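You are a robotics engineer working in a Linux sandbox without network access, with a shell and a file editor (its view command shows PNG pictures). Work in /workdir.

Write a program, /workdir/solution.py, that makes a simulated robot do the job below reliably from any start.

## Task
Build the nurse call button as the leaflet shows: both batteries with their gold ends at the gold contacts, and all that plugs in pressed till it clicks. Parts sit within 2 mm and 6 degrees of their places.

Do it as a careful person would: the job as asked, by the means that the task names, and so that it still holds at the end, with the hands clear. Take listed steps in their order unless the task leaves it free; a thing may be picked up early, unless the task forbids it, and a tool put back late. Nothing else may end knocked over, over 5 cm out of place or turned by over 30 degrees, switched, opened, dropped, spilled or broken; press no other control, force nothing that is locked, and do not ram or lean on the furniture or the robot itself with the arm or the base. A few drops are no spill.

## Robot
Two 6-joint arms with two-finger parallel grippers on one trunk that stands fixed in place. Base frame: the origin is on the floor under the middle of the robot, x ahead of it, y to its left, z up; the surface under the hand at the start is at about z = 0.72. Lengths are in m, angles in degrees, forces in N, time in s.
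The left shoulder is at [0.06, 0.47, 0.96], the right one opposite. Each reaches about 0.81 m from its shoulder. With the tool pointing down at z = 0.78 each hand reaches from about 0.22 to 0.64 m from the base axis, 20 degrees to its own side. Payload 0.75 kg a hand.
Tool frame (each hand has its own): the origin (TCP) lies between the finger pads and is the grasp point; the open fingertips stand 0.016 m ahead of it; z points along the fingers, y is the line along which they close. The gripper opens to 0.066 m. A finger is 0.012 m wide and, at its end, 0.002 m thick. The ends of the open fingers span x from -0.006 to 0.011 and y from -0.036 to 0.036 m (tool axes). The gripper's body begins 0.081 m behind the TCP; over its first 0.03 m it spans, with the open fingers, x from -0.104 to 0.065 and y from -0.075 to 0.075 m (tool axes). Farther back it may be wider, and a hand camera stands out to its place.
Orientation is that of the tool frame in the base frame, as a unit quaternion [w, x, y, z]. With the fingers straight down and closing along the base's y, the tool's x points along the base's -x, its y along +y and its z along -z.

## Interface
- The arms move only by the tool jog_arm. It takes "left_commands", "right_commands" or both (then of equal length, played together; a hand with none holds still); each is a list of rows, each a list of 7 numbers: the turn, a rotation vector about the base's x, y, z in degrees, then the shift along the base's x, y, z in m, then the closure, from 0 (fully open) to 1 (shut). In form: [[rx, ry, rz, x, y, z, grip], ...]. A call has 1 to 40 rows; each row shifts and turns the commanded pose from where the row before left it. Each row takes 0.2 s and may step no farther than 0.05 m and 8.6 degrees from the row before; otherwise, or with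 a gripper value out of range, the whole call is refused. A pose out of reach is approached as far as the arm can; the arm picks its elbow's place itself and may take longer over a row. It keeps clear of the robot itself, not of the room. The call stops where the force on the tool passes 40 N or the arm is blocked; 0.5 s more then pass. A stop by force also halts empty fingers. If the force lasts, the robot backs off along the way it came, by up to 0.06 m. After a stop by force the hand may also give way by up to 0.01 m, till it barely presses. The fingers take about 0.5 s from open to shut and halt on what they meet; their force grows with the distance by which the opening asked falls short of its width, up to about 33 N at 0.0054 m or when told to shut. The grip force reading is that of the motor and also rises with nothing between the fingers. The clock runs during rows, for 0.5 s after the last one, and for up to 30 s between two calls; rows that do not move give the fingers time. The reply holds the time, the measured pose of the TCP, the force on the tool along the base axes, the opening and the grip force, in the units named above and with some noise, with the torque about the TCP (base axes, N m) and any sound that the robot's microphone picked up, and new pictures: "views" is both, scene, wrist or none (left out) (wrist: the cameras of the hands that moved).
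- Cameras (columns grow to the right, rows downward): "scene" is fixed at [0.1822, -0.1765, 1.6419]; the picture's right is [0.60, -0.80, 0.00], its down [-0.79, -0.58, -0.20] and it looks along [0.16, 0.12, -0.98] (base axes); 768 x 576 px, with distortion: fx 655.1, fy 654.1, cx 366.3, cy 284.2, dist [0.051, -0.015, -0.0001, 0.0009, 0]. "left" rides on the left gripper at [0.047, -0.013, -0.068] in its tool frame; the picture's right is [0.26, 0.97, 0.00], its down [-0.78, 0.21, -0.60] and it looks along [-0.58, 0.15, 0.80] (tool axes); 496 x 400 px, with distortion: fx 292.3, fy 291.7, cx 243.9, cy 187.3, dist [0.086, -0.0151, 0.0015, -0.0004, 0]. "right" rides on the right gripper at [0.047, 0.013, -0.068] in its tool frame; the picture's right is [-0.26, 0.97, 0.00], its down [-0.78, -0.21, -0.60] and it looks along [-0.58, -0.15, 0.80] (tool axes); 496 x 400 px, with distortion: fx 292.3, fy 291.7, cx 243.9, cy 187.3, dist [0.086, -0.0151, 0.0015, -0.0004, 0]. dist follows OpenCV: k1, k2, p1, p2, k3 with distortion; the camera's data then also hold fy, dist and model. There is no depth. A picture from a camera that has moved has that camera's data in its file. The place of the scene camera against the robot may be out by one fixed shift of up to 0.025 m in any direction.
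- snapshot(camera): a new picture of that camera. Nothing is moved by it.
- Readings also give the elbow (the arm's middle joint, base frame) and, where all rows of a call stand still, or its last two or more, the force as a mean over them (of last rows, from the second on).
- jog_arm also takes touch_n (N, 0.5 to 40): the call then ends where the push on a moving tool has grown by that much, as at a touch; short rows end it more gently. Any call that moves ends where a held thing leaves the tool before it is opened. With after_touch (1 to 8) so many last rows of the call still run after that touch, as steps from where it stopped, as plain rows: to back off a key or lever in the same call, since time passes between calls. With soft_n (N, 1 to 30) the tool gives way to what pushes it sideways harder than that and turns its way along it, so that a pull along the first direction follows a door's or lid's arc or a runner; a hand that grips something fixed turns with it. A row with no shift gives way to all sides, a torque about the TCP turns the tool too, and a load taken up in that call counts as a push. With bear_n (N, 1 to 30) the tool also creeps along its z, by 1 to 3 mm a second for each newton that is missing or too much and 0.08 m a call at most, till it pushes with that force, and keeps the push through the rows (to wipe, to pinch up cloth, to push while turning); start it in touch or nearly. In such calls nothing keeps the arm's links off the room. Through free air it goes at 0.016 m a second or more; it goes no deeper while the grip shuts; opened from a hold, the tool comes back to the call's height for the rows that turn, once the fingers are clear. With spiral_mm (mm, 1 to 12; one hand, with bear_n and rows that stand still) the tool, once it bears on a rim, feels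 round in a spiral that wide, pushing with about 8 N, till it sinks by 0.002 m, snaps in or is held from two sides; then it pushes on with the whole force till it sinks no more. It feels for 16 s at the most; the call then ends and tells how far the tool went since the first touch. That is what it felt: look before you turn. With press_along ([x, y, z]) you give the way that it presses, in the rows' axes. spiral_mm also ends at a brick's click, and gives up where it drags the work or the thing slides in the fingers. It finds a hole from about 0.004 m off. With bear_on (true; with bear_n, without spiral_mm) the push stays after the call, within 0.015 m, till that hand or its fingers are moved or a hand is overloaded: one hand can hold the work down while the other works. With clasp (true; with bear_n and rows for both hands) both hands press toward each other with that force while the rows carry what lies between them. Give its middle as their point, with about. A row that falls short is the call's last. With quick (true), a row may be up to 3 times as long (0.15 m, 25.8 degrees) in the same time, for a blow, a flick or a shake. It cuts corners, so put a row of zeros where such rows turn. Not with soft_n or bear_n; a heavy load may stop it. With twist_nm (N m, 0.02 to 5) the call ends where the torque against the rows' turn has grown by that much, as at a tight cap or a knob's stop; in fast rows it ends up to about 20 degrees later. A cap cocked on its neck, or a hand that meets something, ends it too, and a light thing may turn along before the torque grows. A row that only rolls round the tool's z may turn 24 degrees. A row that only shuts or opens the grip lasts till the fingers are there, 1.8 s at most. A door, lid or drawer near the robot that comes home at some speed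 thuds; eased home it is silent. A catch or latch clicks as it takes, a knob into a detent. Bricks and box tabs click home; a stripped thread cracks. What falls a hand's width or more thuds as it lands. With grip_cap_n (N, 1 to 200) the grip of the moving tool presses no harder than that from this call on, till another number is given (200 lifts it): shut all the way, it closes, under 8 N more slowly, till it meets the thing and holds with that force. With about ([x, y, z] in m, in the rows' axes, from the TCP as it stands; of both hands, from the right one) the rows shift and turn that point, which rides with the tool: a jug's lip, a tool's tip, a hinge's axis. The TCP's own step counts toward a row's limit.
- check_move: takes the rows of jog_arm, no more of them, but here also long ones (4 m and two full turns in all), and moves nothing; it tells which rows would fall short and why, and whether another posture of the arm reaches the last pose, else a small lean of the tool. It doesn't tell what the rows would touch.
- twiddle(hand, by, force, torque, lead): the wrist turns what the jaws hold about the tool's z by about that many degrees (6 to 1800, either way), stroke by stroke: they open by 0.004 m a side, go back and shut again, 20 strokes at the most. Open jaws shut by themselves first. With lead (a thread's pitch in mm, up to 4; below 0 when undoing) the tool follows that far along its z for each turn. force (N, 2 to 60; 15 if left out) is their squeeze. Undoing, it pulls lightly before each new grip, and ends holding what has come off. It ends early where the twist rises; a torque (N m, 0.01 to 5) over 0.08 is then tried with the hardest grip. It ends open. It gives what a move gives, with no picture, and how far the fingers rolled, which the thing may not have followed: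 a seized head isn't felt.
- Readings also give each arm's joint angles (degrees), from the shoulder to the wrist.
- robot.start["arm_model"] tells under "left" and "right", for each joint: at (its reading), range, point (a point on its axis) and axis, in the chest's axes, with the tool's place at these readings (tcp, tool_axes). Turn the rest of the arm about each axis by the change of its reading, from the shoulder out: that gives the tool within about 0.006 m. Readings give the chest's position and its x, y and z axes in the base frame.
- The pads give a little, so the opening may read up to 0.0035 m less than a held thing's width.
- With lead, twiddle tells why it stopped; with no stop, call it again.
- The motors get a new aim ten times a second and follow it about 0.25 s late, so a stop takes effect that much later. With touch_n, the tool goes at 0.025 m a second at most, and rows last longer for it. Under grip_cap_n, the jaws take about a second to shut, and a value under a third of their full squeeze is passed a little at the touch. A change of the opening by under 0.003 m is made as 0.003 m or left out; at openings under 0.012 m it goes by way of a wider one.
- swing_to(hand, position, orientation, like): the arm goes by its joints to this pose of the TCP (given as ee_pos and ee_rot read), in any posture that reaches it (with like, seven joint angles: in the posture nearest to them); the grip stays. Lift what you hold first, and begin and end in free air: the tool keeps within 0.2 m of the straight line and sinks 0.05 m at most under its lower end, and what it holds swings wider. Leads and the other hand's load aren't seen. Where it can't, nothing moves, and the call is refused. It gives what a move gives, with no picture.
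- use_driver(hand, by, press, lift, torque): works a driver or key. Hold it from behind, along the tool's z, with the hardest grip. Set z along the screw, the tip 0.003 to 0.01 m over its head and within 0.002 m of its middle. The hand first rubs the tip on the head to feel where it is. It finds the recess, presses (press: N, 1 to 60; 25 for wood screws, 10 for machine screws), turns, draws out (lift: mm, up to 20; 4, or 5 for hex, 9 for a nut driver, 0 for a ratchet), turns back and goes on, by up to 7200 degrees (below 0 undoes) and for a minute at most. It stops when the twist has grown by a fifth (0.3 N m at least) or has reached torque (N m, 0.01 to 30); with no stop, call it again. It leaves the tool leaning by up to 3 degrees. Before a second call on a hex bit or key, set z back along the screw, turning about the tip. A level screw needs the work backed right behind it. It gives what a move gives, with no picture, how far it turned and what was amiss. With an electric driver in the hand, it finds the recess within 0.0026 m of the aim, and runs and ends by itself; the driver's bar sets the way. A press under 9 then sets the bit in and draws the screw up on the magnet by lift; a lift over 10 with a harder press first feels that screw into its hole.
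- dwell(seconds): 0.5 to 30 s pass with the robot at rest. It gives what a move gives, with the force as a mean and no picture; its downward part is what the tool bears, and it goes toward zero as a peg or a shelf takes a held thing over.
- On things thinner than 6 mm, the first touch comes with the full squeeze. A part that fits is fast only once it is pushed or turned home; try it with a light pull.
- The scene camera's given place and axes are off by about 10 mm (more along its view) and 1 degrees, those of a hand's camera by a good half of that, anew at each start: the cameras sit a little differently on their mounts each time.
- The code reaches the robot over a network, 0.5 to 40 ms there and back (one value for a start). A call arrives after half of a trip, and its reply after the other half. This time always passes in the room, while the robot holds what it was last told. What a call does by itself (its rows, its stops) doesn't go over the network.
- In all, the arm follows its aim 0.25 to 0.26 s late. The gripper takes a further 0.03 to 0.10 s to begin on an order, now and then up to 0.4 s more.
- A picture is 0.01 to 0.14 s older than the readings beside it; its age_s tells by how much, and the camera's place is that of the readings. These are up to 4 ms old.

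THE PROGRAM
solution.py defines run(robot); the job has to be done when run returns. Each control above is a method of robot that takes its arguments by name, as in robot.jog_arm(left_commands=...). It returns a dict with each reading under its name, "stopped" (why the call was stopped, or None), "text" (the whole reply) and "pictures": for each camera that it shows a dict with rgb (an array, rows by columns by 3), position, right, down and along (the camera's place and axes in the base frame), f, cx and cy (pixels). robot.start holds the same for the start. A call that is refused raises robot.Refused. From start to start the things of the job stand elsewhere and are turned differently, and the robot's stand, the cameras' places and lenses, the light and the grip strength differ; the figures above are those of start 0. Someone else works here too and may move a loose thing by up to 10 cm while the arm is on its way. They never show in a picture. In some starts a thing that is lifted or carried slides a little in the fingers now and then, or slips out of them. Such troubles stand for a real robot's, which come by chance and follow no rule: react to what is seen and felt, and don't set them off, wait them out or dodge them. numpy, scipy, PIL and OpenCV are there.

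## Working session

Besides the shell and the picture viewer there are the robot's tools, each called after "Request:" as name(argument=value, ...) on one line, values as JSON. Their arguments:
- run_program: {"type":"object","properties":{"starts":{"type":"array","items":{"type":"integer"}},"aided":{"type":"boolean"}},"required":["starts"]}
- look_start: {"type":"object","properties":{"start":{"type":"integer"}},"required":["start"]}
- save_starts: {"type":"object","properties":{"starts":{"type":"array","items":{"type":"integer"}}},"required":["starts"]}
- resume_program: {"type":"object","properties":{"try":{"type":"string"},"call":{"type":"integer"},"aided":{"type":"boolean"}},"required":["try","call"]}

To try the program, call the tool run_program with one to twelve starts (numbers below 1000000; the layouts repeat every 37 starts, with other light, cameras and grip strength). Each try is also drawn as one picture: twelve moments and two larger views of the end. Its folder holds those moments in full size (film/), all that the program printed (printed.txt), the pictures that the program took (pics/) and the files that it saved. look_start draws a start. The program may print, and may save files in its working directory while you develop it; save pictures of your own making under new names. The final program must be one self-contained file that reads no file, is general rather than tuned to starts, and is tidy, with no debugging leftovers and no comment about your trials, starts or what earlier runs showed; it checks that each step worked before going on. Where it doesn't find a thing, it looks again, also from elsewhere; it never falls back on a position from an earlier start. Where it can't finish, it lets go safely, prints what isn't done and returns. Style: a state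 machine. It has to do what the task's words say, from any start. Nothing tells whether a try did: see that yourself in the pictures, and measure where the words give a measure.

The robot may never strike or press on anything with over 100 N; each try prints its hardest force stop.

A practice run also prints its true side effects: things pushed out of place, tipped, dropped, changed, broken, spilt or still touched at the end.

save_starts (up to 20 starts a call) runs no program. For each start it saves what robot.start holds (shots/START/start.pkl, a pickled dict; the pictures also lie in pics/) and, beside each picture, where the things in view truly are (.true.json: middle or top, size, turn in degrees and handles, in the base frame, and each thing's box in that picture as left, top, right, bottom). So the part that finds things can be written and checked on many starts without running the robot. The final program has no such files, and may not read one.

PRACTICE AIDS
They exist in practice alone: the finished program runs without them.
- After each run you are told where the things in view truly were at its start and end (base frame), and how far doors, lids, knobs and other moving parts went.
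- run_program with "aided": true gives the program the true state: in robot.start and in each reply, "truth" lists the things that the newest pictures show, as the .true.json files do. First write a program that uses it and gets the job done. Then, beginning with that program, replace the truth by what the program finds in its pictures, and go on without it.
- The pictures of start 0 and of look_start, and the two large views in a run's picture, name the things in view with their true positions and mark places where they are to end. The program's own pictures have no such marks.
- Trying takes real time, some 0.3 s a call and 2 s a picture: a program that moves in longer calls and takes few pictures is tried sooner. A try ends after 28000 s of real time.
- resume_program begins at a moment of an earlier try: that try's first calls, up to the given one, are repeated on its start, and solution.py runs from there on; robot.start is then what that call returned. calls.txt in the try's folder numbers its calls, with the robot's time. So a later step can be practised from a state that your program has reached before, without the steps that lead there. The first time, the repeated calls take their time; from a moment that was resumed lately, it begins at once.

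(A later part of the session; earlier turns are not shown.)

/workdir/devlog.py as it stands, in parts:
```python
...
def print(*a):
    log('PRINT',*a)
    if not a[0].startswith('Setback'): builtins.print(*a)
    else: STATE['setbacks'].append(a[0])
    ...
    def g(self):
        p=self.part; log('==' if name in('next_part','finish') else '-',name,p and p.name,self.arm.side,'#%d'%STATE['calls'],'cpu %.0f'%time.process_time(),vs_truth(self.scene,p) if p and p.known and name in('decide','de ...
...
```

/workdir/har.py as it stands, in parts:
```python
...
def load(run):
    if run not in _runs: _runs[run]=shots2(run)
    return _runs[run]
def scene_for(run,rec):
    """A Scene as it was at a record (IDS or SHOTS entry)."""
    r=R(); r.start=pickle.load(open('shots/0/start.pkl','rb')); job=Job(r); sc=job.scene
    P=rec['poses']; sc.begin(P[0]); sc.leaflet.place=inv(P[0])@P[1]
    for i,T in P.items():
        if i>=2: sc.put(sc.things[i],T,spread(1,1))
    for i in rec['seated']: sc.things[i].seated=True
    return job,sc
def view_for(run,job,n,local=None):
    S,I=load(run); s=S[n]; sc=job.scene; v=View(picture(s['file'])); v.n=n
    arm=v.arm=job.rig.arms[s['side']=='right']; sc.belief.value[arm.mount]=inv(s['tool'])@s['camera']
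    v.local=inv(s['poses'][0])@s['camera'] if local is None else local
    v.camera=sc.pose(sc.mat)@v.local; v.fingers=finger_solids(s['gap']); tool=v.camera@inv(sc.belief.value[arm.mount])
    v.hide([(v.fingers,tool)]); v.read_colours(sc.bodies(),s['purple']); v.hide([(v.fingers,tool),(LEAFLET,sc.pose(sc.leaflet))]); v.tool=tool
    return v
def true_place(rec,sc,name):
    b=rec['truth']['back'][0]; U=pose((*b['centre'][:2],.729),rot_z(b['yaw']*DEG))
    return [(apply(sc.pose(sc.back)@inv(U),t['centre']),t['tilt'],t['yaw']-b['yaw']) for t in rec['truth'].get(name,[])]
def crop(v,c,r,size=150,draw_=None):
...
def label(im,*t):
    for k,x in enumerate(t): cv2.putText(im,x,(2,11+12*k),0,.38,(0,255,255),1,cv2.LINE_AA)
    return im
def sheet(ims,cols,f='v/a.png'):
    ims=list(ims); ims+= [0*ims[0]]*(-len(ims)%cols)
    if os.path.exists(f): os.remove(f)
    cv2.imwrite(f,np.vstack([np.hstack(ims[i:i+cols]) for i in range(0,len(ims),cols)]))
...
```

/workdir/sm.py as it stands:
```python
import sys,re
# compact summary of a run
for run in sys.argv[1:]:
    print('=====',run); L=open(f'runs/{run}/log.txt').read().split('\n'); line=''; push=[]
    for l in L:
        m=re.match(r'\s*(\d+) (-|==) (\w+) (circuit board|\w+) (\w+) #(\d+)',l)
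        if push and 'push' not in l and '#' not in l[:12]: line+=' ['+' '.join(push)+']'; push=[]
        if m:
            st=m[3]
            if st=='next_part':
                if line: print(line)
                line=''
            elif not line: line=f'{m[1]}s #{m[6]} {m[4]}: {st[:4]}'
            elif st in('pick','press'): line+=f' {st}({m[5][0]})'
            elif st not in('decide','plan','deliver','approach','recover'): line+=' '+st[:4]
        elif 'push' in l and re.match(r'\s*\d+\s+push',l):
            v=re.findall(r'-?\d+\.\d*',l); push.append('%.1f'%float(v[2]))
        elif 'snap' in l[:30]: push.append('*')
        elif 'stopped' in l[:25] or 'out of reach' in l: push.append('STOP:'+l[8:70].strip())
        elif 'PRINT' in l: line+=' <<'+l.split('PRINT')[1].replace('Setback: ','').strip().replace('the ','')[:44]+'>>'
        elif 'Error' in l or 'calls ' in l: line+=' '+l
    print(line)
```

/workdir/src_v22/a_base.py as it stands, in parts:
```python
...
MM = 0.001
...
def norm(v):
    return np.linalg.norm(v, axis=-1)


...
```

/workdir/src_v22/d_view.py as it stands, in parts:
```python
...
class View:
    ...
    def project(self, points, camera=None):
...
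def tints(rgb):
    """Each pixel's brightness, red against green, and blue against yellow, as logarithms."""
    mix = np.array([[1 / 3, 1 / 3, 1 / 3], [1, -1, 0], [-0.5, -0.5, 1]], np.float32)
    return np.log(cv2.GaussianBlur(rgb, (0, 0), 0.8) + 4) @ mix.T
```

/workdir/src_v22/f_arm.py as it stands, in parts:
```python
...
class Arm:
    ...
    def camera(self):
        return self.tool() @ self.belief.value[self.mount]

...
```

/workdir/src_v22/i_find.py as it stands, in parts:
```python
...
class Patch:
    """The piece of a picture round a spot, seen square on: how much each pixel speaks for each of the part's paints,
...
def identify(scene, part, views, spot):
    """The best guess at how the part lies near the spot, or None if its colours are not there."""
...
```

Request:
run_program(starts=[1001,1004,1006,1007,1008,1009,1010,1011,118,138,143,145], aided=true)

```text
start 1001: the program ran to its end; ended at 1009 s after 527 calls; force stops 0; side effects: none; picture: runs/045_start1001/film.png
truly, at the start (base frame, m): circuit board middle [0.545, 0.15, 0.741], turned -90.0 degrees; signal lamp middle [0.352, 0.215, 0.736], turned 149.0 degrees; round buzzer middle [0.441, 0.04, 0.735], turned 10.0 degrees; push switch middle [0.444, 0.099, 0.736], turned -35.0 degrees; radio module middle [0.44, 0.188, 0.735], turned 104.0 degrees; battery cell middle [0.464, -0.258, 0.736], turned 27.0 degrees; battery cell middle [0.544, -0.262, 0.736], turned -134.0 degrees; call unit cover middle [0.39, -0.035, 0.742], turned -90.0 degrees; round call key middle [0.332, -0.302, 0.737], turned -100.0 degrees; lamp lens middle [0.332, 0.005, 0.737], turned 168.0 degrees; purple work board middle [0.46, -0.035, 0.728], turned -90.0 degrees; call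 unit back middle [0.51, -0.035, 0.739], turned -90.0 degrees; call button leaflet middle [0.697, -0.066, 0.853], turned -90.0 degrees
truly, at the end (base frame, m): circuit board middle [0.509, -0.007, 0.743], turned -90.0 degrees; push switch middle [0.509, -0.024, 0.748], turned 1.0 degrees; radio module middle [0.504, -0.047, 0.747], turned 92.0 degrees; call unit cover middle [0.509, -0.036, 0.748], turned -90.0 degrees; round call key middle [0.509, -0.024, 0.764], turned 41.0 degrees; lamp lens middle [0.509, 0.028, 0.764], turned 139.0 degrees
The call button is built.
calls 527 pics 118 real 1745 cpu 193 setbacks 0

start 1004: the program ran to its end; ended at 1092 s after 566 calls; force stops 0; side effects: none; picture: runs/045_start1004/film.png
truly, at the start (base frame, m): circuit board middle [0.385, 0.244, 0.741], turned -45.0 degrees; signal lamp middle [0.226, 0.107, 0.736], turned 164.0 degrees; round buzzer middle [0.43, 0.068, 0.735], turned 36.0 degrees; push switch middle [0.298, 0.136, 0.736], turned 148.0 degrees; radio module middle [0.327, 0.104, 0.735], turned 5.0 degrees; battery cell middle [0.613, 0.05, 0.736], turned 147.0 degrees; battery cell middle [0.537, -0.216, 0.736], turned -91.0 degrees; call unit cover middle [0.407, 0.004, 0.742], turned -45.0 degrees; round call key middle [0.534, -0.064, 0.737], turned -102.0 degrees; lamp lens middle [0.639, -0.083, 0.737], turned 118.0 degrees; call button leaflet middle [0.616, 0.228, 0.853], turned -45.0 degrees; purple work board middle [0.456, 0.053, 0.728], turned -45.0 degrees; call unit back middle [0.491, 0.088, 0.739], turned -45.0 degrees
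truly, at the end (base frame, m): call unit cover middle [0.491, 0.089, 0.748], turned -45.0 degrees; round call key middle [0.483, 0.097, 0.764], turned 92.0 degrees; lamp lens middle [0.446, 0.134, 0.764], turned 77.0 degrees
The call button is built.
calls 566 pics 124 real 1883 cpu 225 setbacks 1

start 1006: the program ran to its end; ended at 2303 s after 1328 calls; force stops 0; side effects: none; picture: runs/045_start1006/film.png
truly, at the start (base frame, m): circuit board middle [0.595, 0.2, 0.741], turned -90.0 degrees; signal lamp middle [0.388, 0.337, 0.726], turned -130.0 degrees; round buzzer middle [0.492, 0.127, 0.735], turned -124.0 degrees; push switch middle [0.505, 0.169, 0.736], turned 130.0 degrees; radio module middle [0.361, 0.253, 0.726], turned 12.0 degrees; battery cell middle [0.532, -0.12, 0.736], turned -138.0 degrees; battery cell middle [0.385, -0.215, 0.736], turned 15.0 degrees; call unit cover middle [0.44, 0.015, 0.742], turned -90.0 degrees; round call key middle [0.566, -0.223, 0.737], turned 75.0 degrees; lamp lens middle [0.377, 0.044, 0.737], turned 95.0 degrees; purple work board middle [0.51, 0.015, 0.728], turned -90.0 degrees; call unit back middle [0.56, 0.015, 0.739], turned -90.0 degrees
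truly, at the end (base frame, m): call unit cover middle [0.559, 0.015, 0.748], turned -90.0 degrees; round call key middle [0.559, 0.027, 0.764], turned 86.0 degrees; lamp lens middle [0.559, 0.079, 0.764], turned 1.0 degrees
The call button is built.
calls 1328 pics 277 real 3589 cpu 373 setbacks 8

start 1007: the program ran to its end; ended at 907 s after 457 calls; force stops 0; side effects: none; picture: runs/045_start1007/film.png
truly, at the start (base frame, m): circuit board middle [0.545, 0.2, 0.741], turned -90.0 degrees; signal lamp middle [0.346, 0.261, 0.736], turned 170.0 degrees; round buzzer middle [0.423, 0.123, 0.735], turned 85.0 degrees; push switch middle [0.493, 0.135, 0.736], turned -107.0 degrees; radio module middle [0.591, 0.256, 0.735], turned -176.0 degrees; battery cell middle [0.396, -0.239, 0.736], turned 77.0 degrees; battery cell middle [0.507, -0.131, 0.736], turned 96.0 degrees; call unit cover middle [0.362, 0.081, 0.742], turned -85.0 degrees; round call key middle [0.36, -0.114, 0.737], turned -132.0 degrees; lamp lens middle [0.336, -0.065, 0.737], turned -84.0 degrees; purple work board middle [0.46, 0.015, 0.728], turned -90.0 degrees; call unit back middle [0.51, 0.015, 0.739], turned -90.0 degrees; call button leaflet middle [0.701, -0.005, 0.853], turned -90.0 degrees
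truly, at the end (base frame, m): call unit cover middle [0.51, 0.015, 0.748], turned -90.0 degrees; round call key middle [0.51, 0.027, 0.764], turned -101.0 degrees; lamp lens middle [0.51, 0.079, 0.764], turned -57.0 degrees
The call button is built.
calls 457 pics 108 real 1671 cpu 197 setbacks 2

start 1008: the program ran to its end; ended at 1069 s after 540 calls; force stops 0; side effects: none; picture: runs/045_start1008/film.png
truly, at the start (base frame, m): circuit board middle [0.545, 0.1, 0.741], turned -90.0 degrees; signal lamp middle [0.562, -0.064, 0.736], turned -131.0 degrees; round buzzer middle [0.477, 0.036, 0.735], turned -166.0 degrees; push switch middle [0.409, 0.079, 0.736], turned -74.0 degrees; radio module middle [0.374, 0.101, 0.735], turned -7.0 degrees; battery cell middle [0.558, -0.312, 0.736], turned 166.0 degrees; battery cell middle [0.36, -0.2, 0.736], turned 9.0 degrees; call unit cover middle [0.365, -0.044, 0.742], turned 100.0 degrees; round call key middle [0.352, -0.271, 0.737], turned 87.0 degrees; lamp lens middle [0.345, -0.333, 0.737], turned 168.0 degrees; call unit back middle [0.51, -0.085, 0.739], turned -90.0 degrees; purple work board middle [0.46, -0.085, 0.728], turned -90.0 degrees; call button leaflet middle [0.695, -0.085, 0.853], turned -90.0 degrees
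truly, at the end (base frame, m): circuit board middle [0.509, -0.057, 0.743], turned -90.0 degrees; signal lamp middle [0.509, -0.022, 0.748], turned -87.0 degrees; round buzzer middle [0.509, -0.046, 0.748], turned 173.0 degrees; battery cell middle [0.497, -0.139, 0.745], turned -90.0 degrees; call unit cover middle [0.509, -0.086, 0.748], turned -90.0 degrees; round call key middle [0.509, -0.074, 0.764], turned -122.0 degrees; lamp lens middle [0.509, -0.022, 0.764], turned 90.0 degrees
The call button is built.
calls 540 pics 117 real 1774 cpu 188 setbacks 0

start 1009: the program ran to its end; ended at 1038 s after 531 calls; force stops 0; side effects: none; picture: runs/045_start1009/film.png
truly, at the start (base frame, m): circuit board middle [0.495, 0.1, 0.741], turned -90.0 degrees; signal lamp middle [0.306, 0.164, 0.736], turned -109.0 degrees; round buzzer middle [0.404, -0.13, 0.735], turned -52.0 degrees; push switch middle [0.378, 0.08, 0.736], turned -15.0 degrees; radio module middle [0.29, 0.11, 0.735], turned -166.0 degrees; battery cell middle [0.412, -0.301, 0.736], turned -83.0 degrees; battery cell middle [0.276, -0.361, 0.736], turned 167.0 degrees; call unit cover middle [0.306, -0.109, 0.742], turned 104.0 degrees; round call key middle [0.466, -0.232, 0.737], turned -44.0 degrees; lamp lens middle [0.514, -0.308, 0.737], turned 49.0 degrees; purple work board middle [0.41, -0.085, 0.728], turned -90.0 degrees; call unit back middle [0.46, -0.085, 0.739], turned -90.0 degrees; call button leaflet middle [0.652, -0.112, 0.853], turned -90.0 degrees
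truly, at the end (base frame, m): circuit board middle [0.459, -0.057, 0.743], turned -90.0 degrees; signal lamp middle [0.459, -0.022, 0.748], turned 114.0 degrees; round buzzer middle [0.459, -0.046, 0.748], turned 31.0 degrees; push switch middle [0.459, -0.074, 0.748], turned 1.0 degrees; radio module middle [0.455, -0.097, 0.747], turned 87.0 degrees; battery cell middle [0.472, -0.139, 0.745], turned -90.0 degrees; battery cell middle [0.447, -0.139, 0.746], turned -91.0 degrees; call unit cover middle [0.459, -0.086, 0.748], turned -90.0 degrees; round call key middle [0.459, -0.074, 0.764], turned -133.0 degrees; lamp lens middle [0.459, -0.022, 0.764], turned -143.0 degrees
The call button is built.
calls 531 pics 120 real 1786 cpu 204 setbacks 3

start 1010: the program ran to its end; ended at 1340 s after 662 calls; force stops 0; side effects: none; picture: runs/045_start1010/film.png
truly, at the start (base frame, m): circuit board middle [0.545, 0.15, 0.741], turned -90.0 degrees; signal lamp middle [0.316, 0.045, 0.726], turned -93.0 degrees; round buzzer middle [0.445, -0.026, 0.735], turned 92.0 degrees; push switch middle [0.468, 0.125, 0.736], turned 116.0 degrees; radio module middle [0.487, 0.222, 0.735], turned -113.0 degrees; battery cell middle [0.516, -0.17, 0.736], turned 150.0 degrees; battery cell middle [0.559, -0.262, 0.736], turned 2.0 degrees; call unit cover middle [0.39, -0.035, 0.742], turned -90.0 degrees; round call key middle [0.451, -0.185, 0.737], turned 21.0 degrees; lamp lens middle [0.325, -0.371, 0.729], turned 177.0 degrees; purple work board middle [0.46, -0.035, 0.728], turned -90.0 degrees; call unit back middle [0.51, -0.035, 0.739], turned -90.0 degrees; call button leaflet middle [0.695, -0.035, 0.853], turned -90.0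 degrees
truly, at the end (base frame, m): circuit board middle [0.51, -0.007, 0.743], turned -90.0 degrees; push switch middle [0.51, -0.024, 0.748], turned -179.0 degrees; radio module middle [0.505, -0.047, 0.747], turned -90.0 degrees; call unit cover middle [0.51, -0.036, 0.748], turned -90.0 degrees; round call key middle [0.51, -0.024, 0.764], turned -142.0 degrees; lamp lens middle [0.51, 0.028, 0.764], turned 109.0 degrees
The call button is built.
calls 662 pics 153 real 2210 cpu 292 setbacks 1

start 1011: the program ran to its end; ended at 1245 s after 599 calls; force stops 0; side effects: none; picture: runs/045_start1011/film.png
truly, at the start (base frame, m): circuit board middle [0.495, 0.15, 0.741], turned -90.0 degrees; signal lamp middle [0.553, 0.212, 0.726], turned 82.0 degrees; round buzzer middle [0.358, 0.033, 0.735], turned 93.0 degrees; push switch middle [0.438, 0.109, 0.736], turned -88.0 degrees; radio module middle [0.524, -0.048, 0.735], turned -40.0 degrees; battery cell middle [0.285, -0.239, 0.736], turned -76.0 degrees; battery cell middle [0.287, -0.082, 0.736], turned 156.0 degrees; call unit cover middle [0.364, -0.268, 0.742], turned -99.0 degrees; round call key middle [0.289, -0.176, 0.737], turned -85.0 degrees; lamp lens middle [0.28, 0.034, 0.737], turned 32.0 degrees; call unit back middle [0.46, -0.035, 0.739], turned -90.0 degrees; purple work board middle [0.41, -0.035, 0.728], turned -90.0 degrees; call button leaflet middle [0.645, -0.035, 0.853], turned -90.0 degrees
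truly, at the end (base frame, m): circuit board middle [0.46, -0.006, 0.743], turned -90.0 degrees; push switch middle [0.46, -0.023, 0.748], turned -89.0 degrees; call unit cover middle [0.46, -0.035, 0.748], turned -90.0 degrees; round call key middle [0.46, -0.023, 0.764], turned 36.0 degrees; lamp lens middle [0.459, 0.029, 0.764], turned -74.0 degrees
The call button is built.
calls 599 pics 149 real 1999 cpu 259 setbacks 4

start 118: the program ran to its end; ended at 1432 s after 729 calls; force stops 0; side effects: none; picture: runs/045_start118/film.png
truly, at the start (base frame, m): circuit board middle [0.595, 0.2, 0.741], turned -90.0 degrees; signal lamp middle [0.388, 0.337, 0.726], turned -130.0 degrees; round buzzer middle [0.492, 0.127, 0.735], turned -124.0 degrees; push switch middle [0.505, 0.169, 0.736], turned 130.0 degrees; radio module middle [0.361, 0.253, 0.726], turned 12.0 degrees; battery cell middle [0.532, -0.12, 0.736], turned -138.0 degrees; battery cell middle [0.385, -0.215, 0.736], turned 15.0 degrees; call unit cover middle [0.44, 0.015, 0.742], turned -90.0 degrees; round call key middle [0.566, -0.223, 0.737], turned 75.0 degrees; lamp lens middle [0.377, 0.044, 0.737], turned 95.0 degrees; purple work board middle [0.51, 0.015, 0.728], turned -90.0 degrees; call unit back middle [0.56, 0.015, 0.739], turned -90.0 degrees; call button leaflet middle [0.745, 0.015, 0.853], turned -90.0 degrees
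truly, at the end (base frame, m): call unit cover middle [0.559, 0.015, 0.748], turned -90.0 degrees; round call key middle [0.559, 0.027, 0.764], turned -152.0 degrees; lamp lens middle [0.559, 0.079, 0.764], turned -34.0 degrees
The call button is built.
calls 729 pics 150 real 2368 cpu 256 setbacks 1

start 138: the program ran to its end; ended at 1889 s after 385 calls; force stops 0; side effects: none; picture: runs/045_start138/film.png
truly, at the start (base frame, m): circuit board middle [0.595, 0.25, 0.741], turned -90.0 degrees; signal lamp middle [0.387, 0.395, 0.727], turned -163.0 degrees; round buzzer middle [0.461, 0.252, 0.735], turned 25.0 degrees; push switch middle [0.51, 0.255, 0.736], turned -90.0 degrees; radio module middle [0.5, 0.322, 0.735], turned 159.0 degrees; battery cell middle [0.52, -0.123, 0.736], turned 44.0 degrees; battery cell middle [0.383, -0.105, 0.736], turned -31.0 degrees; call unit cover middle [0.429, 0.114, 0.742], turned 64.0 degrees; round call key middle [0.6, -0.163, 0.737], turned 90.0 degrees; lamp lens middle [0.482, -0.03, 0.737], turned 170.0 degrees; purple work board middle [0.51, 0.065, 0.728], turned -90.0 degrees; call unit back middle [0.56, 0.065, 0.739], turned -90.0 degrees; call button leaflet middle [0.745, 0.065, 0.853], turned -90.0 degrees
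truly, at the end (base frame, m): circuit board middle [0.559, 0.095, 0.743], turned -90.0 degrees; signal lamp middle [0.387, 0.395, 0.727], turned -163.0 degrees; round buzzer middle [0.559, 0.106, 0.747], turned 173.0 degrees; push switch middle [0.462, 0.239, 0.736], turned -98.0 degrees; radio module middle [0.5, 0.322, 0.735], turned 159.0 degrees; battery cell middle [0.52, -0.123, 0.736], turned 44.0 degrees; battery cell middle [0.382, -0.105, 0.736], turned -31.0 degrees; call unit cover middle [0.429, 0.114, 0.742], turned 64.0 degrees; round call key middle [0.6, -0.163, 0.737], turned 90.0 degrees; lamp lens middle [0.482, -0.03, 0.737], turned 170.0 degrees
Not done: lamp, radio, switch, battery, battery, cover, lens, key not fitted.
calls 385 pics 145 real 2969 cpu 1025 setbacks 22

start 143: the program ran to its end; ended at 1317 s after 619 calls; force stops 0; side effects: none; picture: runs/045_start143/film.png
truly, at the start (base frame, m): circuit board middle [0.595, 0.15, 0.741], turned -90.0 degrees; signal lamp middle [0.572, 0.075, 0.736], turned 155.0 degrees; round buzzer middle [0.504, 0.126, 0.735], turned 98.0 degrees; push switch middle [0.51, 0.155, 0.736], turned -90.0 degrees; radio module middle [0.355, 0.136, 0.726], turned 1.0 degrees; battery cell middle [0.56, -0.212, 0.736], turned 48.0 degrees; battery cell middle [0.502, -0.237, 0.736], turned 139.0 degrees; call unit cover middle [0.427, -0.02, 0.742], turned -60.0 degrees; round call key middle [0.365, -0.305, 0.733], turned -108.0 degrees; lamp lens middle [0.399, -0.144, 0.737], turned -146.0 degrees; purple work board middle [0.51, -0.035, 0.728], turned -90.0 degrees; call unit back middle [0.56, -0.035, 0.739], turned -90.0 degrees
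truly, at the end (base frame, m): circuit board middle [0.559, -0.006, 0.743], turned -90.0 degrees; push switch middle [0.559, -0.024, 0.749], turned -87.0 degrees; radio module middle [0.554, -0.046, 0.748], turned -89.0 degrees; call unit cover middle [0.559, -0.035, 0.748], turned -90.0 degrees; round call key middle [0.559, -0.023, 0.764], turned 86.0 degrees; lamp lens middle [0.559, 0.029, 0.764], turned -53.0 degrees
The call button is built.
calls 619 pics 152 real 2180 cpu 290 setbacks 5

start 145: the program ran to its end; ended at 1447 s after 732 calls; force stops 0; side effects: none; picture: runs/045_start145/film.png
truly, at the start (base frame, m): circuit board middle [0.595, 0.1, 0.741], turned -90.0 degrees; signal lamp middle [0.516, 0.112, 0.736], turned -3.0 degrees; round buzzer middle [0.459, -0.087, 0.735], turned 8.0 degrees; push switch middle [0.498, -0.122, 0.736], turned -174.0 degrees; radio module middle [0.417, 0.177, 0.735], turned -157.0 degrees; battery cell middle [0.473, -0.313, 0.736], turned -33.0 degrees; battery cell middle [0.544, -0.218, 0.736], turned 86.0 degrees; call unit cover middle [0.44, 0.026, 0.742], turned 107.0 degrees; round call key middle [0.387, -0.149, 0.737], turned 149.0 degrees; lamp lens middle [0.36, -0.126, 0.729], turned -89.0 degrees; purple work board middle [0.51, -0.085, 0.728], turned -90.0 degrees; call unit back middle [0.56, -0.085, 0.739], turned -90.0 degrees
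truly, at the end (base frame, m): circuit board middle [0.559, -0.057, 0.743], turned -90.0 degrees; round buzzer middle [0.559, -0.046, 0.748], turned -62.0 degrees; push switch middle [0.558, -0.074, 0.748], turned 180.0 degrees; radio module middle [0.554, -0.097, 0.747], turned 89.0 degrees; battery cell middle [0.571, -0.139, 0.745], turned -91.0 degrees; battery cell middle [0.546, -0.139, 0.745], turned -91.0 degrees; call unit cover middle [0.559, -0.086, 0.748], turned -90.0 degrees; round call key middle [0.559, -0.074, 0.764], turned -76.0 degrees; lamp lens middle [0.559, -0.022, 0.764], turned 163.0 degrees
The call button is built.
calls 732 pics 168 real 2350 cpu 277 setbacks 2
```

```bash
cd /workdir; python sm.py 045_start138 045_start1006 | grep -vE '^[0-9]+s #[0-9]+ [a-z ]+: insp$' | cut -c1-900; grep -E 'id[0-9]+ lamp' runs/045_start138/log.txt | grep -E 'err \[ ?-?[0-9]\.[0-9]? +-?[0-9]\.' | cut -c1-170
```

```text
===== 045_start138
102s #19 cover: sear exam
136s #26 buzzer: sear
182s #34 lamp: sear exam
202s #40 circuit board: exam pick(l) inse [2.2 2.0 2.2] with inse [0.8 0.6 0.1] chec
299s #96 buzzer: exam pick(l) inse [5.3 4.5 3.2 2.2 * -0.4 -0.2] chec
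371s #134 radio: sear exam <<radio is not where it was.>>
400s #143 lamp: sear exam <<lamp is not where it was.>>
492s #158 lamp: sear <<lamp is nowhere to be seen.>>
533s #165 lamp: sear
586s #172 switch: sear exam
597s #174 lamp: exam <<lamp is not where it was.>>
621s #177 lamp: sear exam <<lamp is not where it was.>>
693s #190 lamp: sear exam <<lamp is not where it was.>>
757s #204 lamp: sear exam <<lamp is not where it was.>>
809s #213 lamp: sear exam <<lamp is not where it was.>>
890s #223 lamp: sear exam <<lamp is not where it was.>>
994s #240 lamp: sear exam <<lamp is not where it was.>>
1084s #250 lamp: sear exam <<lamp is not where it was.>>
1165s #264 lamp: sear exam <<lamp is not where it was.>>
1214s #273 lamp: sear exam <<lamp is not where it was.>>
1304s #284 lamp: sear exam <<lamp is not where it was.>>
1376s #295 lamp: sear exam <<lamp is not where it was.>>
1439s #306 lamp: sear exam <<lamp is not where it was.>>
1505s #318 lamp: sear exam <<lamp is not where it was.>>
1583s #333 lamp: sear exam <<lamp is not where it was.>>
1642s #341 lamp: sear exam <<lamp is not where it was.>>
1719s #352 lamp: sear exam <<lamp is not where it was.>>
1755s #360 lamp: sear exam <<lamp is not where it was.>>
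1837s #374 lens: sear
1844s #376 lamp: sear exam <<lamp is not where it was.>> fini <<Not done: lamp, radio, switch, battery, batt>> 1889 calls 385 pics 145 real 2969 cpu 1025 setbacks 22
===== 045_start1006
87s #19 cover: sear exam
103s #21 buzzer: sear exam
128s #24 lamp: sear exam
152s #30 circuit board: exam pick(l) inse [-0.5 -0.6 -0.9] chec
211s #64 radio: sear exam <<radio is not where it was.>>
233s #71 buzzer: exam pick(l) inse [4.8 4.1 2.3 * -0.7 -0.9] chec
287s #106 lamp: exam <<lamp is not where it was.>>
301s #109 lamp: sear exam pick(l) <<lamp is not where it was.>>
334s #117 lamp: exam <<lamp is not where it was.>>
362s #124 lamp: sear <<lamp is nowhere to be seen.>>
379s #130 lamp: sear <<lamp is nowhere to be seen.>>
430s #138 lamp: sear
460s #142 lamp: exam pick(l) set_ [1.3 1.0] exam pick(l) inse [4.1 2.9 1.7 0.1 * -3.6 -3.8] chec
596s #209 radio: exam pick(l) set_ [0.3 0.5] exam pick(r) inse [7.6 7.1 6.9 6.6 7.3] with inse [8.9 8.7 8.5 8.4 8.8] with set_ [1.9 2.0] exam pick(r) set_ [1.1 1.1] exam pick(r) inse [5.9 4.2 3.1 2.9 2.7 3.1] chec press(r) [6.1 5.0 4.4 * 2.1 2.4] chec
975s #408 switch: exam pick(l) inse [6.6 5.8 3.5 * 1.0 0.9] chec
1038s #441 battery: exam pick(r) inse [5.0 3.8 2.1 1.8 1.6 1.5 1.5 1.4 2.1] chec press(r) [4.4 2.2 * 0.9 1.2] chec
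1137s #505 battery: exam pick(r) inse [4.5 3.7 2.8 2.5 1.6 1.1 0.4 -0.4 0.1] chec press(r) [3.9 * 1.9 2.0] chec
1271s #588 cover: exam pick(l) inse [4.1 1.1 0.2 0.3 -0.3 -0.9 -2.5 -3.8 -4.6] with set_ [1.2 0.4] exam pick(l) inse [4.0 1.1 0.2 -0.1 -0.4 -1.0 -1.4 -3.9 -4.2] with inse [4.8 1.6 1.5 1.7 1.6] with inse [9.4 2.9 1.3 0.8 0.8 -0.3 -1.4 -3.3 -4.9] with <<cover does not go in.>> set_ [0.0 -0.6] exam
1512s #771 cover: exam pick(l) inse [10.6 6.2 1.6 0.6 0.2 -0.3 -1.3 -2.8 -4.5] with inse [4.4 4.4 4.5 4.4 4.0] with set_ [0.8 -1.2] exam pick(l) set_ [0.3 -0.2] exam pick(r) set_ [-0.3 -0.3] exam pick(r) set_ [3.4 3.4] exam pick(l) inse [2.7 0.7 0.1 0.2 -0.0 -0.5 -1.1 -3.5 -4.2] with inse [6.9 3.5 2.5 2.5 2.4 2.2] with inse [2.5 1.5 1.5 1.2 1.1 0.8 -0.4 -1.2 -1.6] with <<cover does not go in.>> set_ [-0.9 -1.2] exam
1927s #1082 cover: exam pick(l) inse [4.2 2.4 0.1 0.0 -0.3 -1.1 -2.3 -4.4 -4.5] with inse [4.9 4.7 3.9 4.0 3.6 4.0] chec press(l) [4.2 3.8 3.7 3.6 2.9 * 2.2 3.0] chec
2068s #1189 lens: exam pick(l) inse [2.8 2.6 2.6 2.5 2.3] chec press(l) [1.2 0.4 * -0.3 0.0] chec
2185s #1258 key: exam pick(r) set_ [0.9 0.2] exam pick(l) inse [0.8 0.5 0.3 * -0.3 -0.5] chec
2296s #1327 key: fini <<The call button is built.>> 2303 calls 1328 pics 277 real 3589 cpu 373 setbacks 8
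  13     id13 lamp [2] merit 0.84 odd 0.00 sure 1 U[-335.6 -177.1   -2.2] tilt 0 yaw 91 | err [-5.6 -4.1 -0.2] tilt 86 yaw -73 0.9s
 191     id122 lamp [14] merit 1.28 odd 0.15 sure 1 U[-331.1 -173.    -2.8] tilt 90 yaw 103 | err [-1.1  0.  -0.8] tilt 86 yaw -73 1.8s
 202     id123 lamp [14, 15, 16] merit 0.86 odd 0.15 sure 1 U[-330.4 -173.3   -1.9] tilt 90 yaw 103 | err [-0.4 -0.3  0.1] tilt 86 yaw -73 6.0s
 315     id152 lamp [32] merit 0.19 odd 0.30 sure 0 U[-334.6 -174.    -2.2] tilt 112 yaw -164 | err [-4.6 -2.  -0.2] tilt 86 yaw -73 0.8s
 315     id154 lamp [32] merit 0.10 odd 0.30 sure 0 U[-334.5 -173.9   -2.1] tilt 112 yaw -164 | err [-4.5 -1.9 -0.1] tilt 86 yaw -73 0.8s
 436     id196 lamp [47] merit -0.03 odd 0.30 sure 0 U[-330.9 -174.5   -0.6] tilt 70 yaw -76 | err [-0.9 -2.5  1.4] tilt 86 yaw -73 1.1s
 586     id275 lamp [56] merit 1.27 odd 0.15 sure 1 U[-329.7 -172.7   -2.5] tilt 90 yaw 102 | err [ 0.3 -0.7 -0.5] tilt 86 yaw -73 1.0s
 608     id287 lamp [58] merit -0.12 odd 0.25 sure 0 U[-327.9 -171.5   -7.5] tilt 22 yaw -61 | err [ 2.1  0.5 -5.5] tilt 86 yaw -73 1.6s
1042     id472 lamp [88] merit 0.55 odd 0.15 sure 1 U[-336.5 -172.8   -2.6] tilt 90 yaw 101 | err [-6.5 -0.8 -0.6] tilt 86 yaw -73 1.5s
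1096     id490 lamp [90] merit 0.51 odd 0.15 sure 1 U[-330.9 -174.6   -2.7] tilt 90 yaw 93 | err [-0.9 -2.6 -0.7] tilt 86 yaw -73 1.2s
1381     id615 lamp [108] merit 1.05 odd 0.30 sure 0 U[-328.3 -170.7   -7.3] tilt 80 yaw 99 | err [ 1.7  1.3 -5.3] tilt 86 yaw -73 1.3s
1870     id821 lamp [143] merit 0.15 odd 0.15 sure 1 U[-331.9 -175.2   -3.1] tilt 90 yaw 94 | err [-1.9 -3.2 -1.1] tilt 86 yaw -73 0.9s
```

View /workdir/runs/045_start138/film.png

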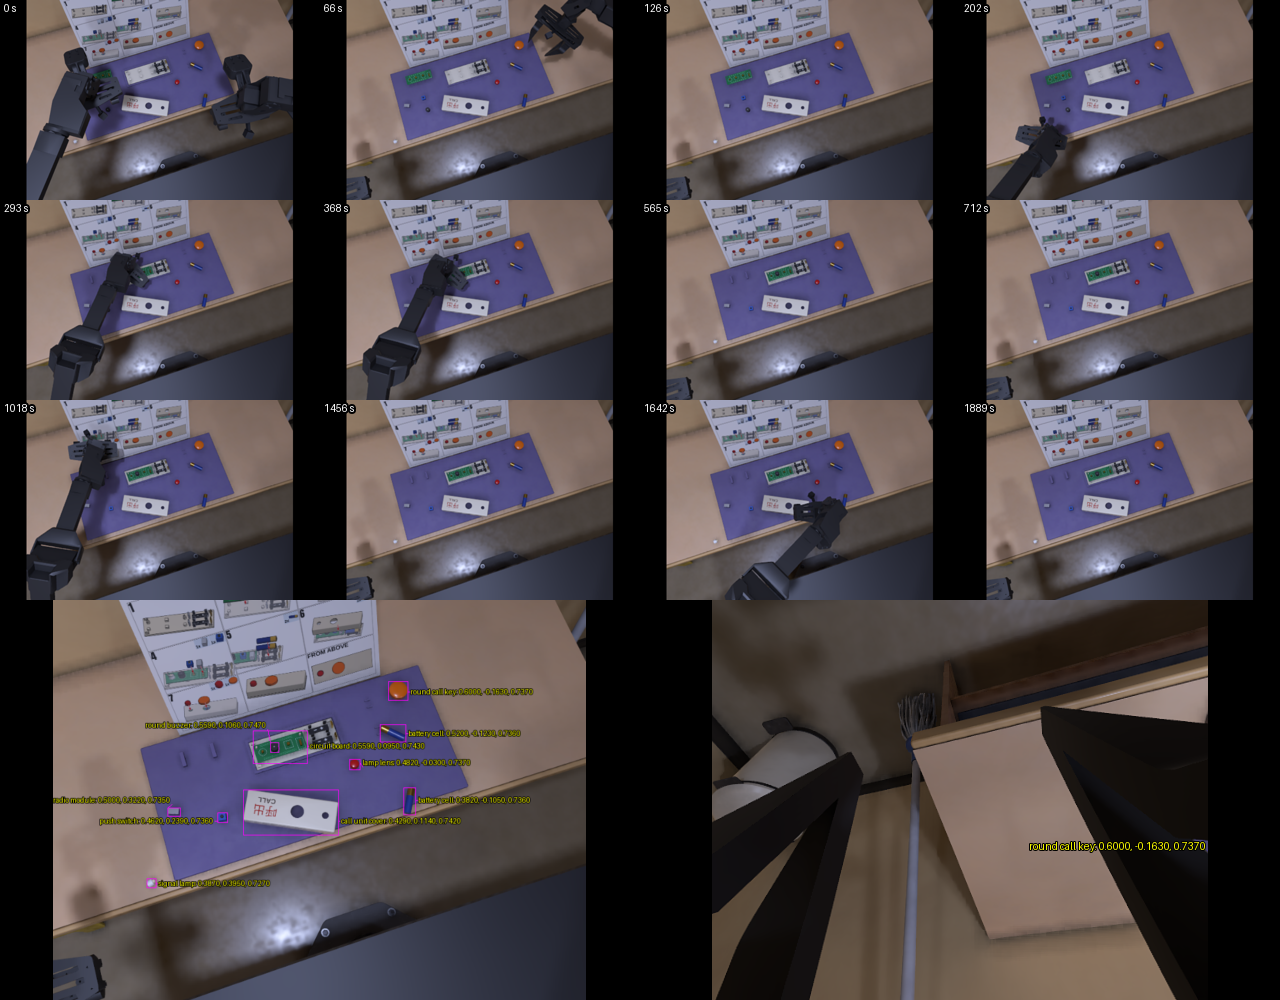

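```bash
cd /workdir && export OMP_NUM_THREADS=1 OPENBLAS_NUM_THREADS=1; cat > t58.py <<'E'
from har import *
import sys
run=sys.argv[1]; name=sys.argv[2]; ims=[]; S,I=load(run)
for n in map(int,sys.argv[3:]):
    job,sc=scene_for(run,S[n]); v=view_for(run,job,n); p=[t for t in sc.things if t.name==name][0]
    c=true_place(S[n],sc,name)[0][0]; p.known=False
    ims.append(label(crop(v,c,0.03,200),f'v{n} %.0f'%(norm(c-v.camera[:3,3])/MM)))
    pt=Patch(sc,v,p,c); g=pt.gain[p.paints].max(0).reshape(65,65)
    ims.append(cv2.resize(np.dstack([(g.clip(-1,0)*-255),g.clip(0,1)*255,g.clip(0,1)*255]).astype(np.uint8),(200,200),interpolation=0))
    px=v.project(c); t=tints(v.rgb); u,w=np.clip(px.astype(int),20,(475,379)); P=S[n]['purple']
    gs=identify(sc,p,[v],c)
    print(n,'purple',P,'part',t[w-2:w+3,u-2:u+3].mean((0,1))-P,'around',np.median(t[w-20:w+21,u-20:u+21].reshape(-1,3)[:82],0)-P,'rgb',v.rgb[w,u],gs and '%.2f'%gs.merit)
sheet(ims,6)
E
python t58.py 045_start138 lamp 14 15 16 32 47 56 58 88 90 108 143; awk '$1>=586 && $1<=625' runs/045_start138/log.txt | cut -c1-170; awk '$1>=299 && $1<=318' runs/045_start138/log.txt | cut -c1-170
```

```text
14 purple [4.18 0.1  0.41] part [ 1.   -0.11 -0.26] around [ 0.31  0.07 -0.56] rgb [168. 170. 197.] 1.15
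15 purple [4.7  0.07 0.44] part [ 0.55 -0.08 -0.3 ] around [ 0.07  0.09 -0.59] rgb [178. 180. 208.] 0.89
16 purple [4.59 0.08 0.46] part [-0.05 -0.   -0.49] around [-0.73  0.24 -0.92] rgb [78. 72. 73.] 0.28
32 purple [4.18 0.09 0.4 ] part [ 0.14  0.05 -0.66] around [-0.09  0.18 -0.78] rgb [91. 79. 63.] 0.01
47 purple [4.77 0.03 0.51] part [-0.17  0.08 -0.6 ] around [-0.    0.   -0.01] rgb [80. 69. 62.] 0.08
56 purple [4.51 0.08 0.44] part [ 0.5  -0.07 -0.32] around [-0.12  0.12 -0.66] rgb [146. 144. 164.] 1.28
58 purple [4.53 0.07 0.43] part [-0.13  0.06 -0.57] around [-0.85  0.27 -0.99] rgb [86. 75. 69.] 0.02
88 purple [4.72 0.03 0.5 ] part [ 0.37  0.09 -0.49] around [ 0.22  0.09 -0.58] rgb [193. 171. 172.] 0.62
90 purple [4.37 0.08 0.4 ] part [ 0.59 -0.03 -0.37] around [ 0.81  0.04 -0.47] rgb [149. 143. 155.] 0.51
108 purple [4.57 0.07 0.44] part [ 0.62 -0.08 -0.3 ] around [-0.09  0.12 -0.65] rgb [172. 174. 199.] 0.79
143 purple [4.39 0.08 0.41] part [ 0.39 -0.01 -0.49] around [ 0.53  0.1  -0.61] rgb [137. 128. 121.] 0.22
 586    v56 work board ok 95/95 s1.8 [ 1.6 -0.3 -0.4] [0.1 0.1 0.1]
 586     id273 radio [56] merit 1.26 odd 0.00 sure 1 U[-255.5  -58.6    6.1] tilt 1 yaw -110 | err [1.5 0.4 0.1] tilt 0 yaw -111 1.0s
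 586     id274 switch [56] merit -0.22 odd 0.00 sure 0 U[-283.5  -52.     8.7] tilt 1 yaw 88 | err [-109.5   45.     1.7] tilt 0 yaw -8 1.5s
 586     id275 lamp [56] merit 1.27 odd 0.15 sure 1 U[-329.7 -172.7   -2.5] tilt 90 yaw 102 | err [ 0.3 -0.7 -0.5] tilt 86 yaw -73 1.0s
 586     id276 battery [56] merit -0.20 odd 0.00 sure 0 U[-288.1  -61.4   -1.6] tilt 1 yaw -103 | err [-458.1  115.6   -8.6] tilt 9 yaw 59 0.5s
 586     id277 battery [56] merit -0.13 odd 0.00 sure 1 U[-378.2 -207.2   -1.9] tilt 0 yaw 0 | err [-548.2  -30.2   -8.9] tilt 9 yaw 59 0.6s
 586     id278 battery [56] merit -0.20 odd 0.00 sure 0 U[-288.1  -61.4   -1.6] tilt 1 yaw -103 | err [-458.1  115.6   -8.6] tilt 9 yaw 59 0.6s
 586     id279 battery [56] merit -0.13 odd 0.00 sure 1 U[-378.2 -207.2   -1.9] tilt 0 yaw 0 | err [-548.2  -30.2   -8.9] tilt 9 yaw 59 0.5s
 586 == next_part lamp left #172 cpu 283   
 586 - search switch left #172 cpu 283   
 586 - examine switch left #172 cpu 283   
 597    v57 work board ok 28/28 s0.6 [ 0.1 -0.2  0.5] [-0.  0. -0.]
 597     id280 switch [57] merit 1.39 odd 0.00 sure 1 U[-173.1  -97.7    6.8] tilt 1 yaw 82 | err [ 0.9 -0.7 -0.2] tilt 0 yaw -8 1.1s
 597    v57 switch ok 47/55 s0.3 [ 0. -0.  0.] [-0.1 -0.2 -0. ]
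 597     id281 radio [57] merit 1.18 odd 0.00 sure 1 U[-256.8  -59.4    6.7] tilt 1 yaw -111 | err [ 0.2 -0.4  0.7] tilt 0 yaw -111 0.8s
 597     id282 battery [57] merit -0.20 odd 0.00 sure 0 U[-309.5   -4.4    7. ] tilt 0 yaw -120 | err [-497.5   34.6    0. ] tilt 8 yaw 134 0.5s
 597     id283 battery [57] merit -0.20 odd 0.00 sure 0 U[-309.5   -4.4    7. ] tilt 0 yaw -120 | err [-497.5   34.6    0. ] tilt 8 yaw 134 0.5s
 597     id284 lamp [57] merit 0.60 odd 0.00 sure 1 U[-99.5 -69.1   6.9] tilt 0 yaw 90 | err [230.5 102.9   8.9] tilt 86 yaw -73 1.1s
 597     id285 lamp [57] merit 0.11 odd 0.00 sure 1 U[-262.5  -56.1    7. ] tilt 0 yaw 90 | err [ 67.5 115.9   9. ] tilt 86 yaw -73 0.8s
 597 - decide switch left #174 cpu 288 U[-173.   -97.7    6.8] tilt 1 yaw 82 | err [ 1.  -0.7 -0.2] tilt 0 yaw -8 [187.8 -12.2   0.5  -7.9] 
 597 == next_part switch left #174 cpu 288   
 597 - examine lamp left #174 cpu 288   
 608    v58 work board ok 49/50 s2.4 [ 0.3 -1.4  1.2] [-0.   0.3  0.1]
 608     id286 lamp [58] merit 0.03 odd 0.30 sure 0 U[-324.1 -172.4  -14.2] tilt 57 yaw -145 | err [  5.9  -0.4 -12.2] tilt 86 yaw -73 1.4s
 608     id287 lamp [58] merit -0.12 odd 0.25 sure 0 U[-327.9 -171.5   -7.5] tilt 22 yaw -61 | err [ 2.1  0.5 -5.5] tilt 86 yaw -73 1.6s
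 608     id288 lamp [58] merit 0.30 odd 0.00 sure 1 U[-52.5 -53.3   6.9] tilt 0 yaw 90 | err [277.5 118.7   8.9] tilt 86 yaw -73 1.3s
 608     id289 lamp [58] merit 0.10 odd 0.30 sure 0 U[-304.6 -137.6    1.9] tilt 129 yaw -101 | err [25.4 34.4  3.9] tilt 86 yaw -73 1.6s
 608     id290 battery [58] merit 0.08 odd 0.00 sure 1 U[-380.  -200.1   -1.9] tilt 0 yaw -0 | err [-550.   -23.1   -8.9] tilt 9 yaw 59 0.8s
 608     id291 battery [58] merit 0.08 odd 0.00 sure 1 U[-380.  -200.1   -1.9] tilt 0 yaw -0 | err [-550.   -23.1   -8.9] tilt 9 yaw 59 0.8s
 608     id292 switch [58] merit 1.64 odd 0.00 sure 1 U[-169.1  -96.7    6.8] tilt 0 yaw 81 | err [ 4.9  0.3 -0.2] tilt 0 yaw -8 1.2s
 608     id293 radio [58] merit 0.29 odd 0.00 sure 1 U[-49.8 -52.    5.9] tilt 0 yaw 120 | err [207.2   7.   -0.1] tilt 0 yaw -111 0.7s
 608     id294 radio [58] merit 0.63 odd 0.25 sure 0 U[-236.6 -129.8   59.5] tilt 25 yaw -29 | err [ 20.4 -70.8  53.5] tilt 0 yaw -111 0.8s
 608     id295 radio [58] merit 0.02 odd 0.15 sure 1 U[-333.6 -173.3    1.2] tilt 90 yaw 13 | err [ -76.6 -114.3   -4.8] tilt 0 yaw -111 0.9s
 608 PRINT Setback: the lamp is not where it was.
 608 - recover lamp left #176 cpu 299   
 621 == next_part lamp left #177 cpu 299   
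 621 - search lamp left #177 cpu 299   
 625    v59 work board ok 50/51 s0.9 [-0.4 -0.9  0.6] [-0.1  0.   0. ]
 625     id296 radio [59] merit 1.23 odd 0.00 sure 1 U[-256.4  -60.1    7. ] tilt 1 yaw -110 | err [ 0.6 -1.1  1. ] tilt 0 yaw -111 0.8s
 625     id297 lamp [59] merit 0.14 odd 0.15 sure 1 U[-331.4 -184.9   -2.6] tilt 90 yaw 170 | err [ -1.4 -12.9  -0.6] tilt 86 yaw -73 1.1s
 625     id298 lamp [59] merit 0.35 odd 0.25 sure 0 U[-330.4  -71.9   26.3] tilt 40 yaw -87 | err [ -0.4 100.1  28.3] tilt 86 yaw -73 1.0s
 625     id299 lamp [59] merit 0.16 odd 0.15 sure 1 U[-331.3 -184.8   -2.6] tilt 90 yaw 170 | err [ -1.3 -12.8  -0.6] tilt 86 yaw -73 1.9s
 625     id300 battery [59] merit -0.21 odd 0.00 sure 1 U[-344.5 -175.1   -2. ] tilt 0 yaw -112 | err [-514.5    1.9   -9. ] tilt 9 yaw 59 1.2s
 625     id301 battery [59] merit -0.21 odd 0.00 sure 1 U[-344.5 -175.1   -2. ] tilt 0 yaw -112 | err [-514.5    1.9   -9. ] tilt 9 yaw 59 1.0s
 299    v31 work board ok 109/111 s1.2 [-0.5  0.  -0.1] [-0.1 -0.2 -0.1]
 299    v31 back ok 112/112 s1.0 [-0.3 -0.1 -0. ] [-0.1  0.  -0.1]
 299    v31 circuit board ok 270/308 s1.5 [-0.6  0.6 -0.3] [-0.2 -0.7  0. ]
 299 - decide circuit board left #96 cpu 145 U[-29.6  -0.6  13.7] tilt 1 yaw 0 | err [ 0.4 -0.6 -0.3] tilt 0 yaw 0 [ 0.8 -0.3  0.7  0. ] 
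 299 == next_part circuit board left #96 cpu 145   
 299 - examine buzzer left #96 cpu 145   
 304    v32 work board ok 36/36 s1.0 [ 0.5 -0.5 -0.7] [-0.   0.  -0.1]
 304     id150 buzzer [32] merit 1.18 odd 0.25 sure 0 U[-187.3  -97.1   13.1] tilt 8 yaw -30 | err [-0.3  0.9  7.1] tilt 0 yaw 115 0.8s
 309    v33 work board ok 71/73 s3.7 [ 0.8  3.9 -1.8] [-0.1  0.3  0.2]
 309    v33 back ok 49/51 s2.9 [ 0.5  1.5 -1.2] [ 0.  -0.1 -0.1]
 309    v33 circuit board BAD 47/97 s3.3 [ 0.7 -0.2  1. ] [0.5 0.4 0. ]
 315    v34 work board ok 60/60 s1.8 [-0.   0.4 -1.4] [ 0.1  0.4 -0. ]
 315     id151 buzzer [32, 33, 34] merit 1.36 odd 0.00 sure 1 U[-185.2  -98.     7.9] tilt 2 yaw 90 | err [1.8 0.  1.9] tilt 0 yaw 115 4.7s
 315    v34 buzzer ok 54/61 s1.3 [ 0.   0.4 -0.6] [-0.1  0.7 -0.3]
 315     id152 lamp [32] merit 0.19 odd 0.30 sure 0 U[-334.6 -174.    -2.2] tilt 112 yaw -164 | err [-4.6 -2.  -0.2] tilt 86 yaw -73 0.8s
 315     id153 radio [32] none 0.0s
 315     id154 lamp [32] merit 0.10 odd 0.30 sure 0 U[-334.5 -173.9   -2.1] tilt 112 yaw -164 | err [-4.5 -1.9 -0.1] tilt 86 yaw -73 0.8s
 315     id155 lamp [32] merit -0.47 odd 0.15 sure 0 U[-256.9 -185.8    7.8] tilt 89 yaw 91 | err [ 73.1 -13.8   9.8] tilt 86 yaw -73 0.9s
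 315     id156 lamp [32] merit -0.48 odd 0.25 sure 0 U[-230.9 -201.   -15.8] tilt 42 yaw -144 | err [ 99.1 -29.  -13.8] tilt 86 yaw -73 0.8s
 315     id157 radio [32] none 0.0s
 315     id158 radio [32] none 0.0s
 315     id159 radio [32] merit 0.20 odd 0.00 sure 1 U[-339.1 -177.4   -3. ] tilt 0 yaw 125 | err [ -82.1 -118.4   -9. ] tilt 0 yaw -111 0.7s
 315     id160 battery [32] merit -0.31 odd 0.00 sure 1 U[-332.5 -154.1   -2.1] tilt 0 yaw 67 | err [-502.5   21.9   -9.1] tilt 9 yaw 59 0.4s
 315     id161 battery [32] merit -0.31 odd 0.00 sure 1 U[-332.5 -154.1   -2.1] tilt 0 yaw 67 | err [-502.5   21.9   -9.1] tilt 9 yaw 59 0.4s
 315     id162 switch [32] none 0.0s
 315     id163 switch [32] merit -0.19 odd 0.00 sure 1 U[-248.4  -38.     6.9] tilt 0 yaw 120 | err [-58.4  11.   -0.1] tilt 0 yaw 0 1.0s
 315     id164 switch [32] none 0.0s
 315 - decide buzzer left #102 cpu 157 U[-185.5  -97.7    7.6] tilt 1 yaw 90 | err [1.5 0.3 1.6] tilt 0 yaw 115 [174.4 -10.1   0.5  -0. ] 
 315 - plan buzzer left #102 cpu 157   
 315    plan lw16:17>18 cost 2.4 0.1s
 315 - pick buzzer left #102 cpu 157   
```

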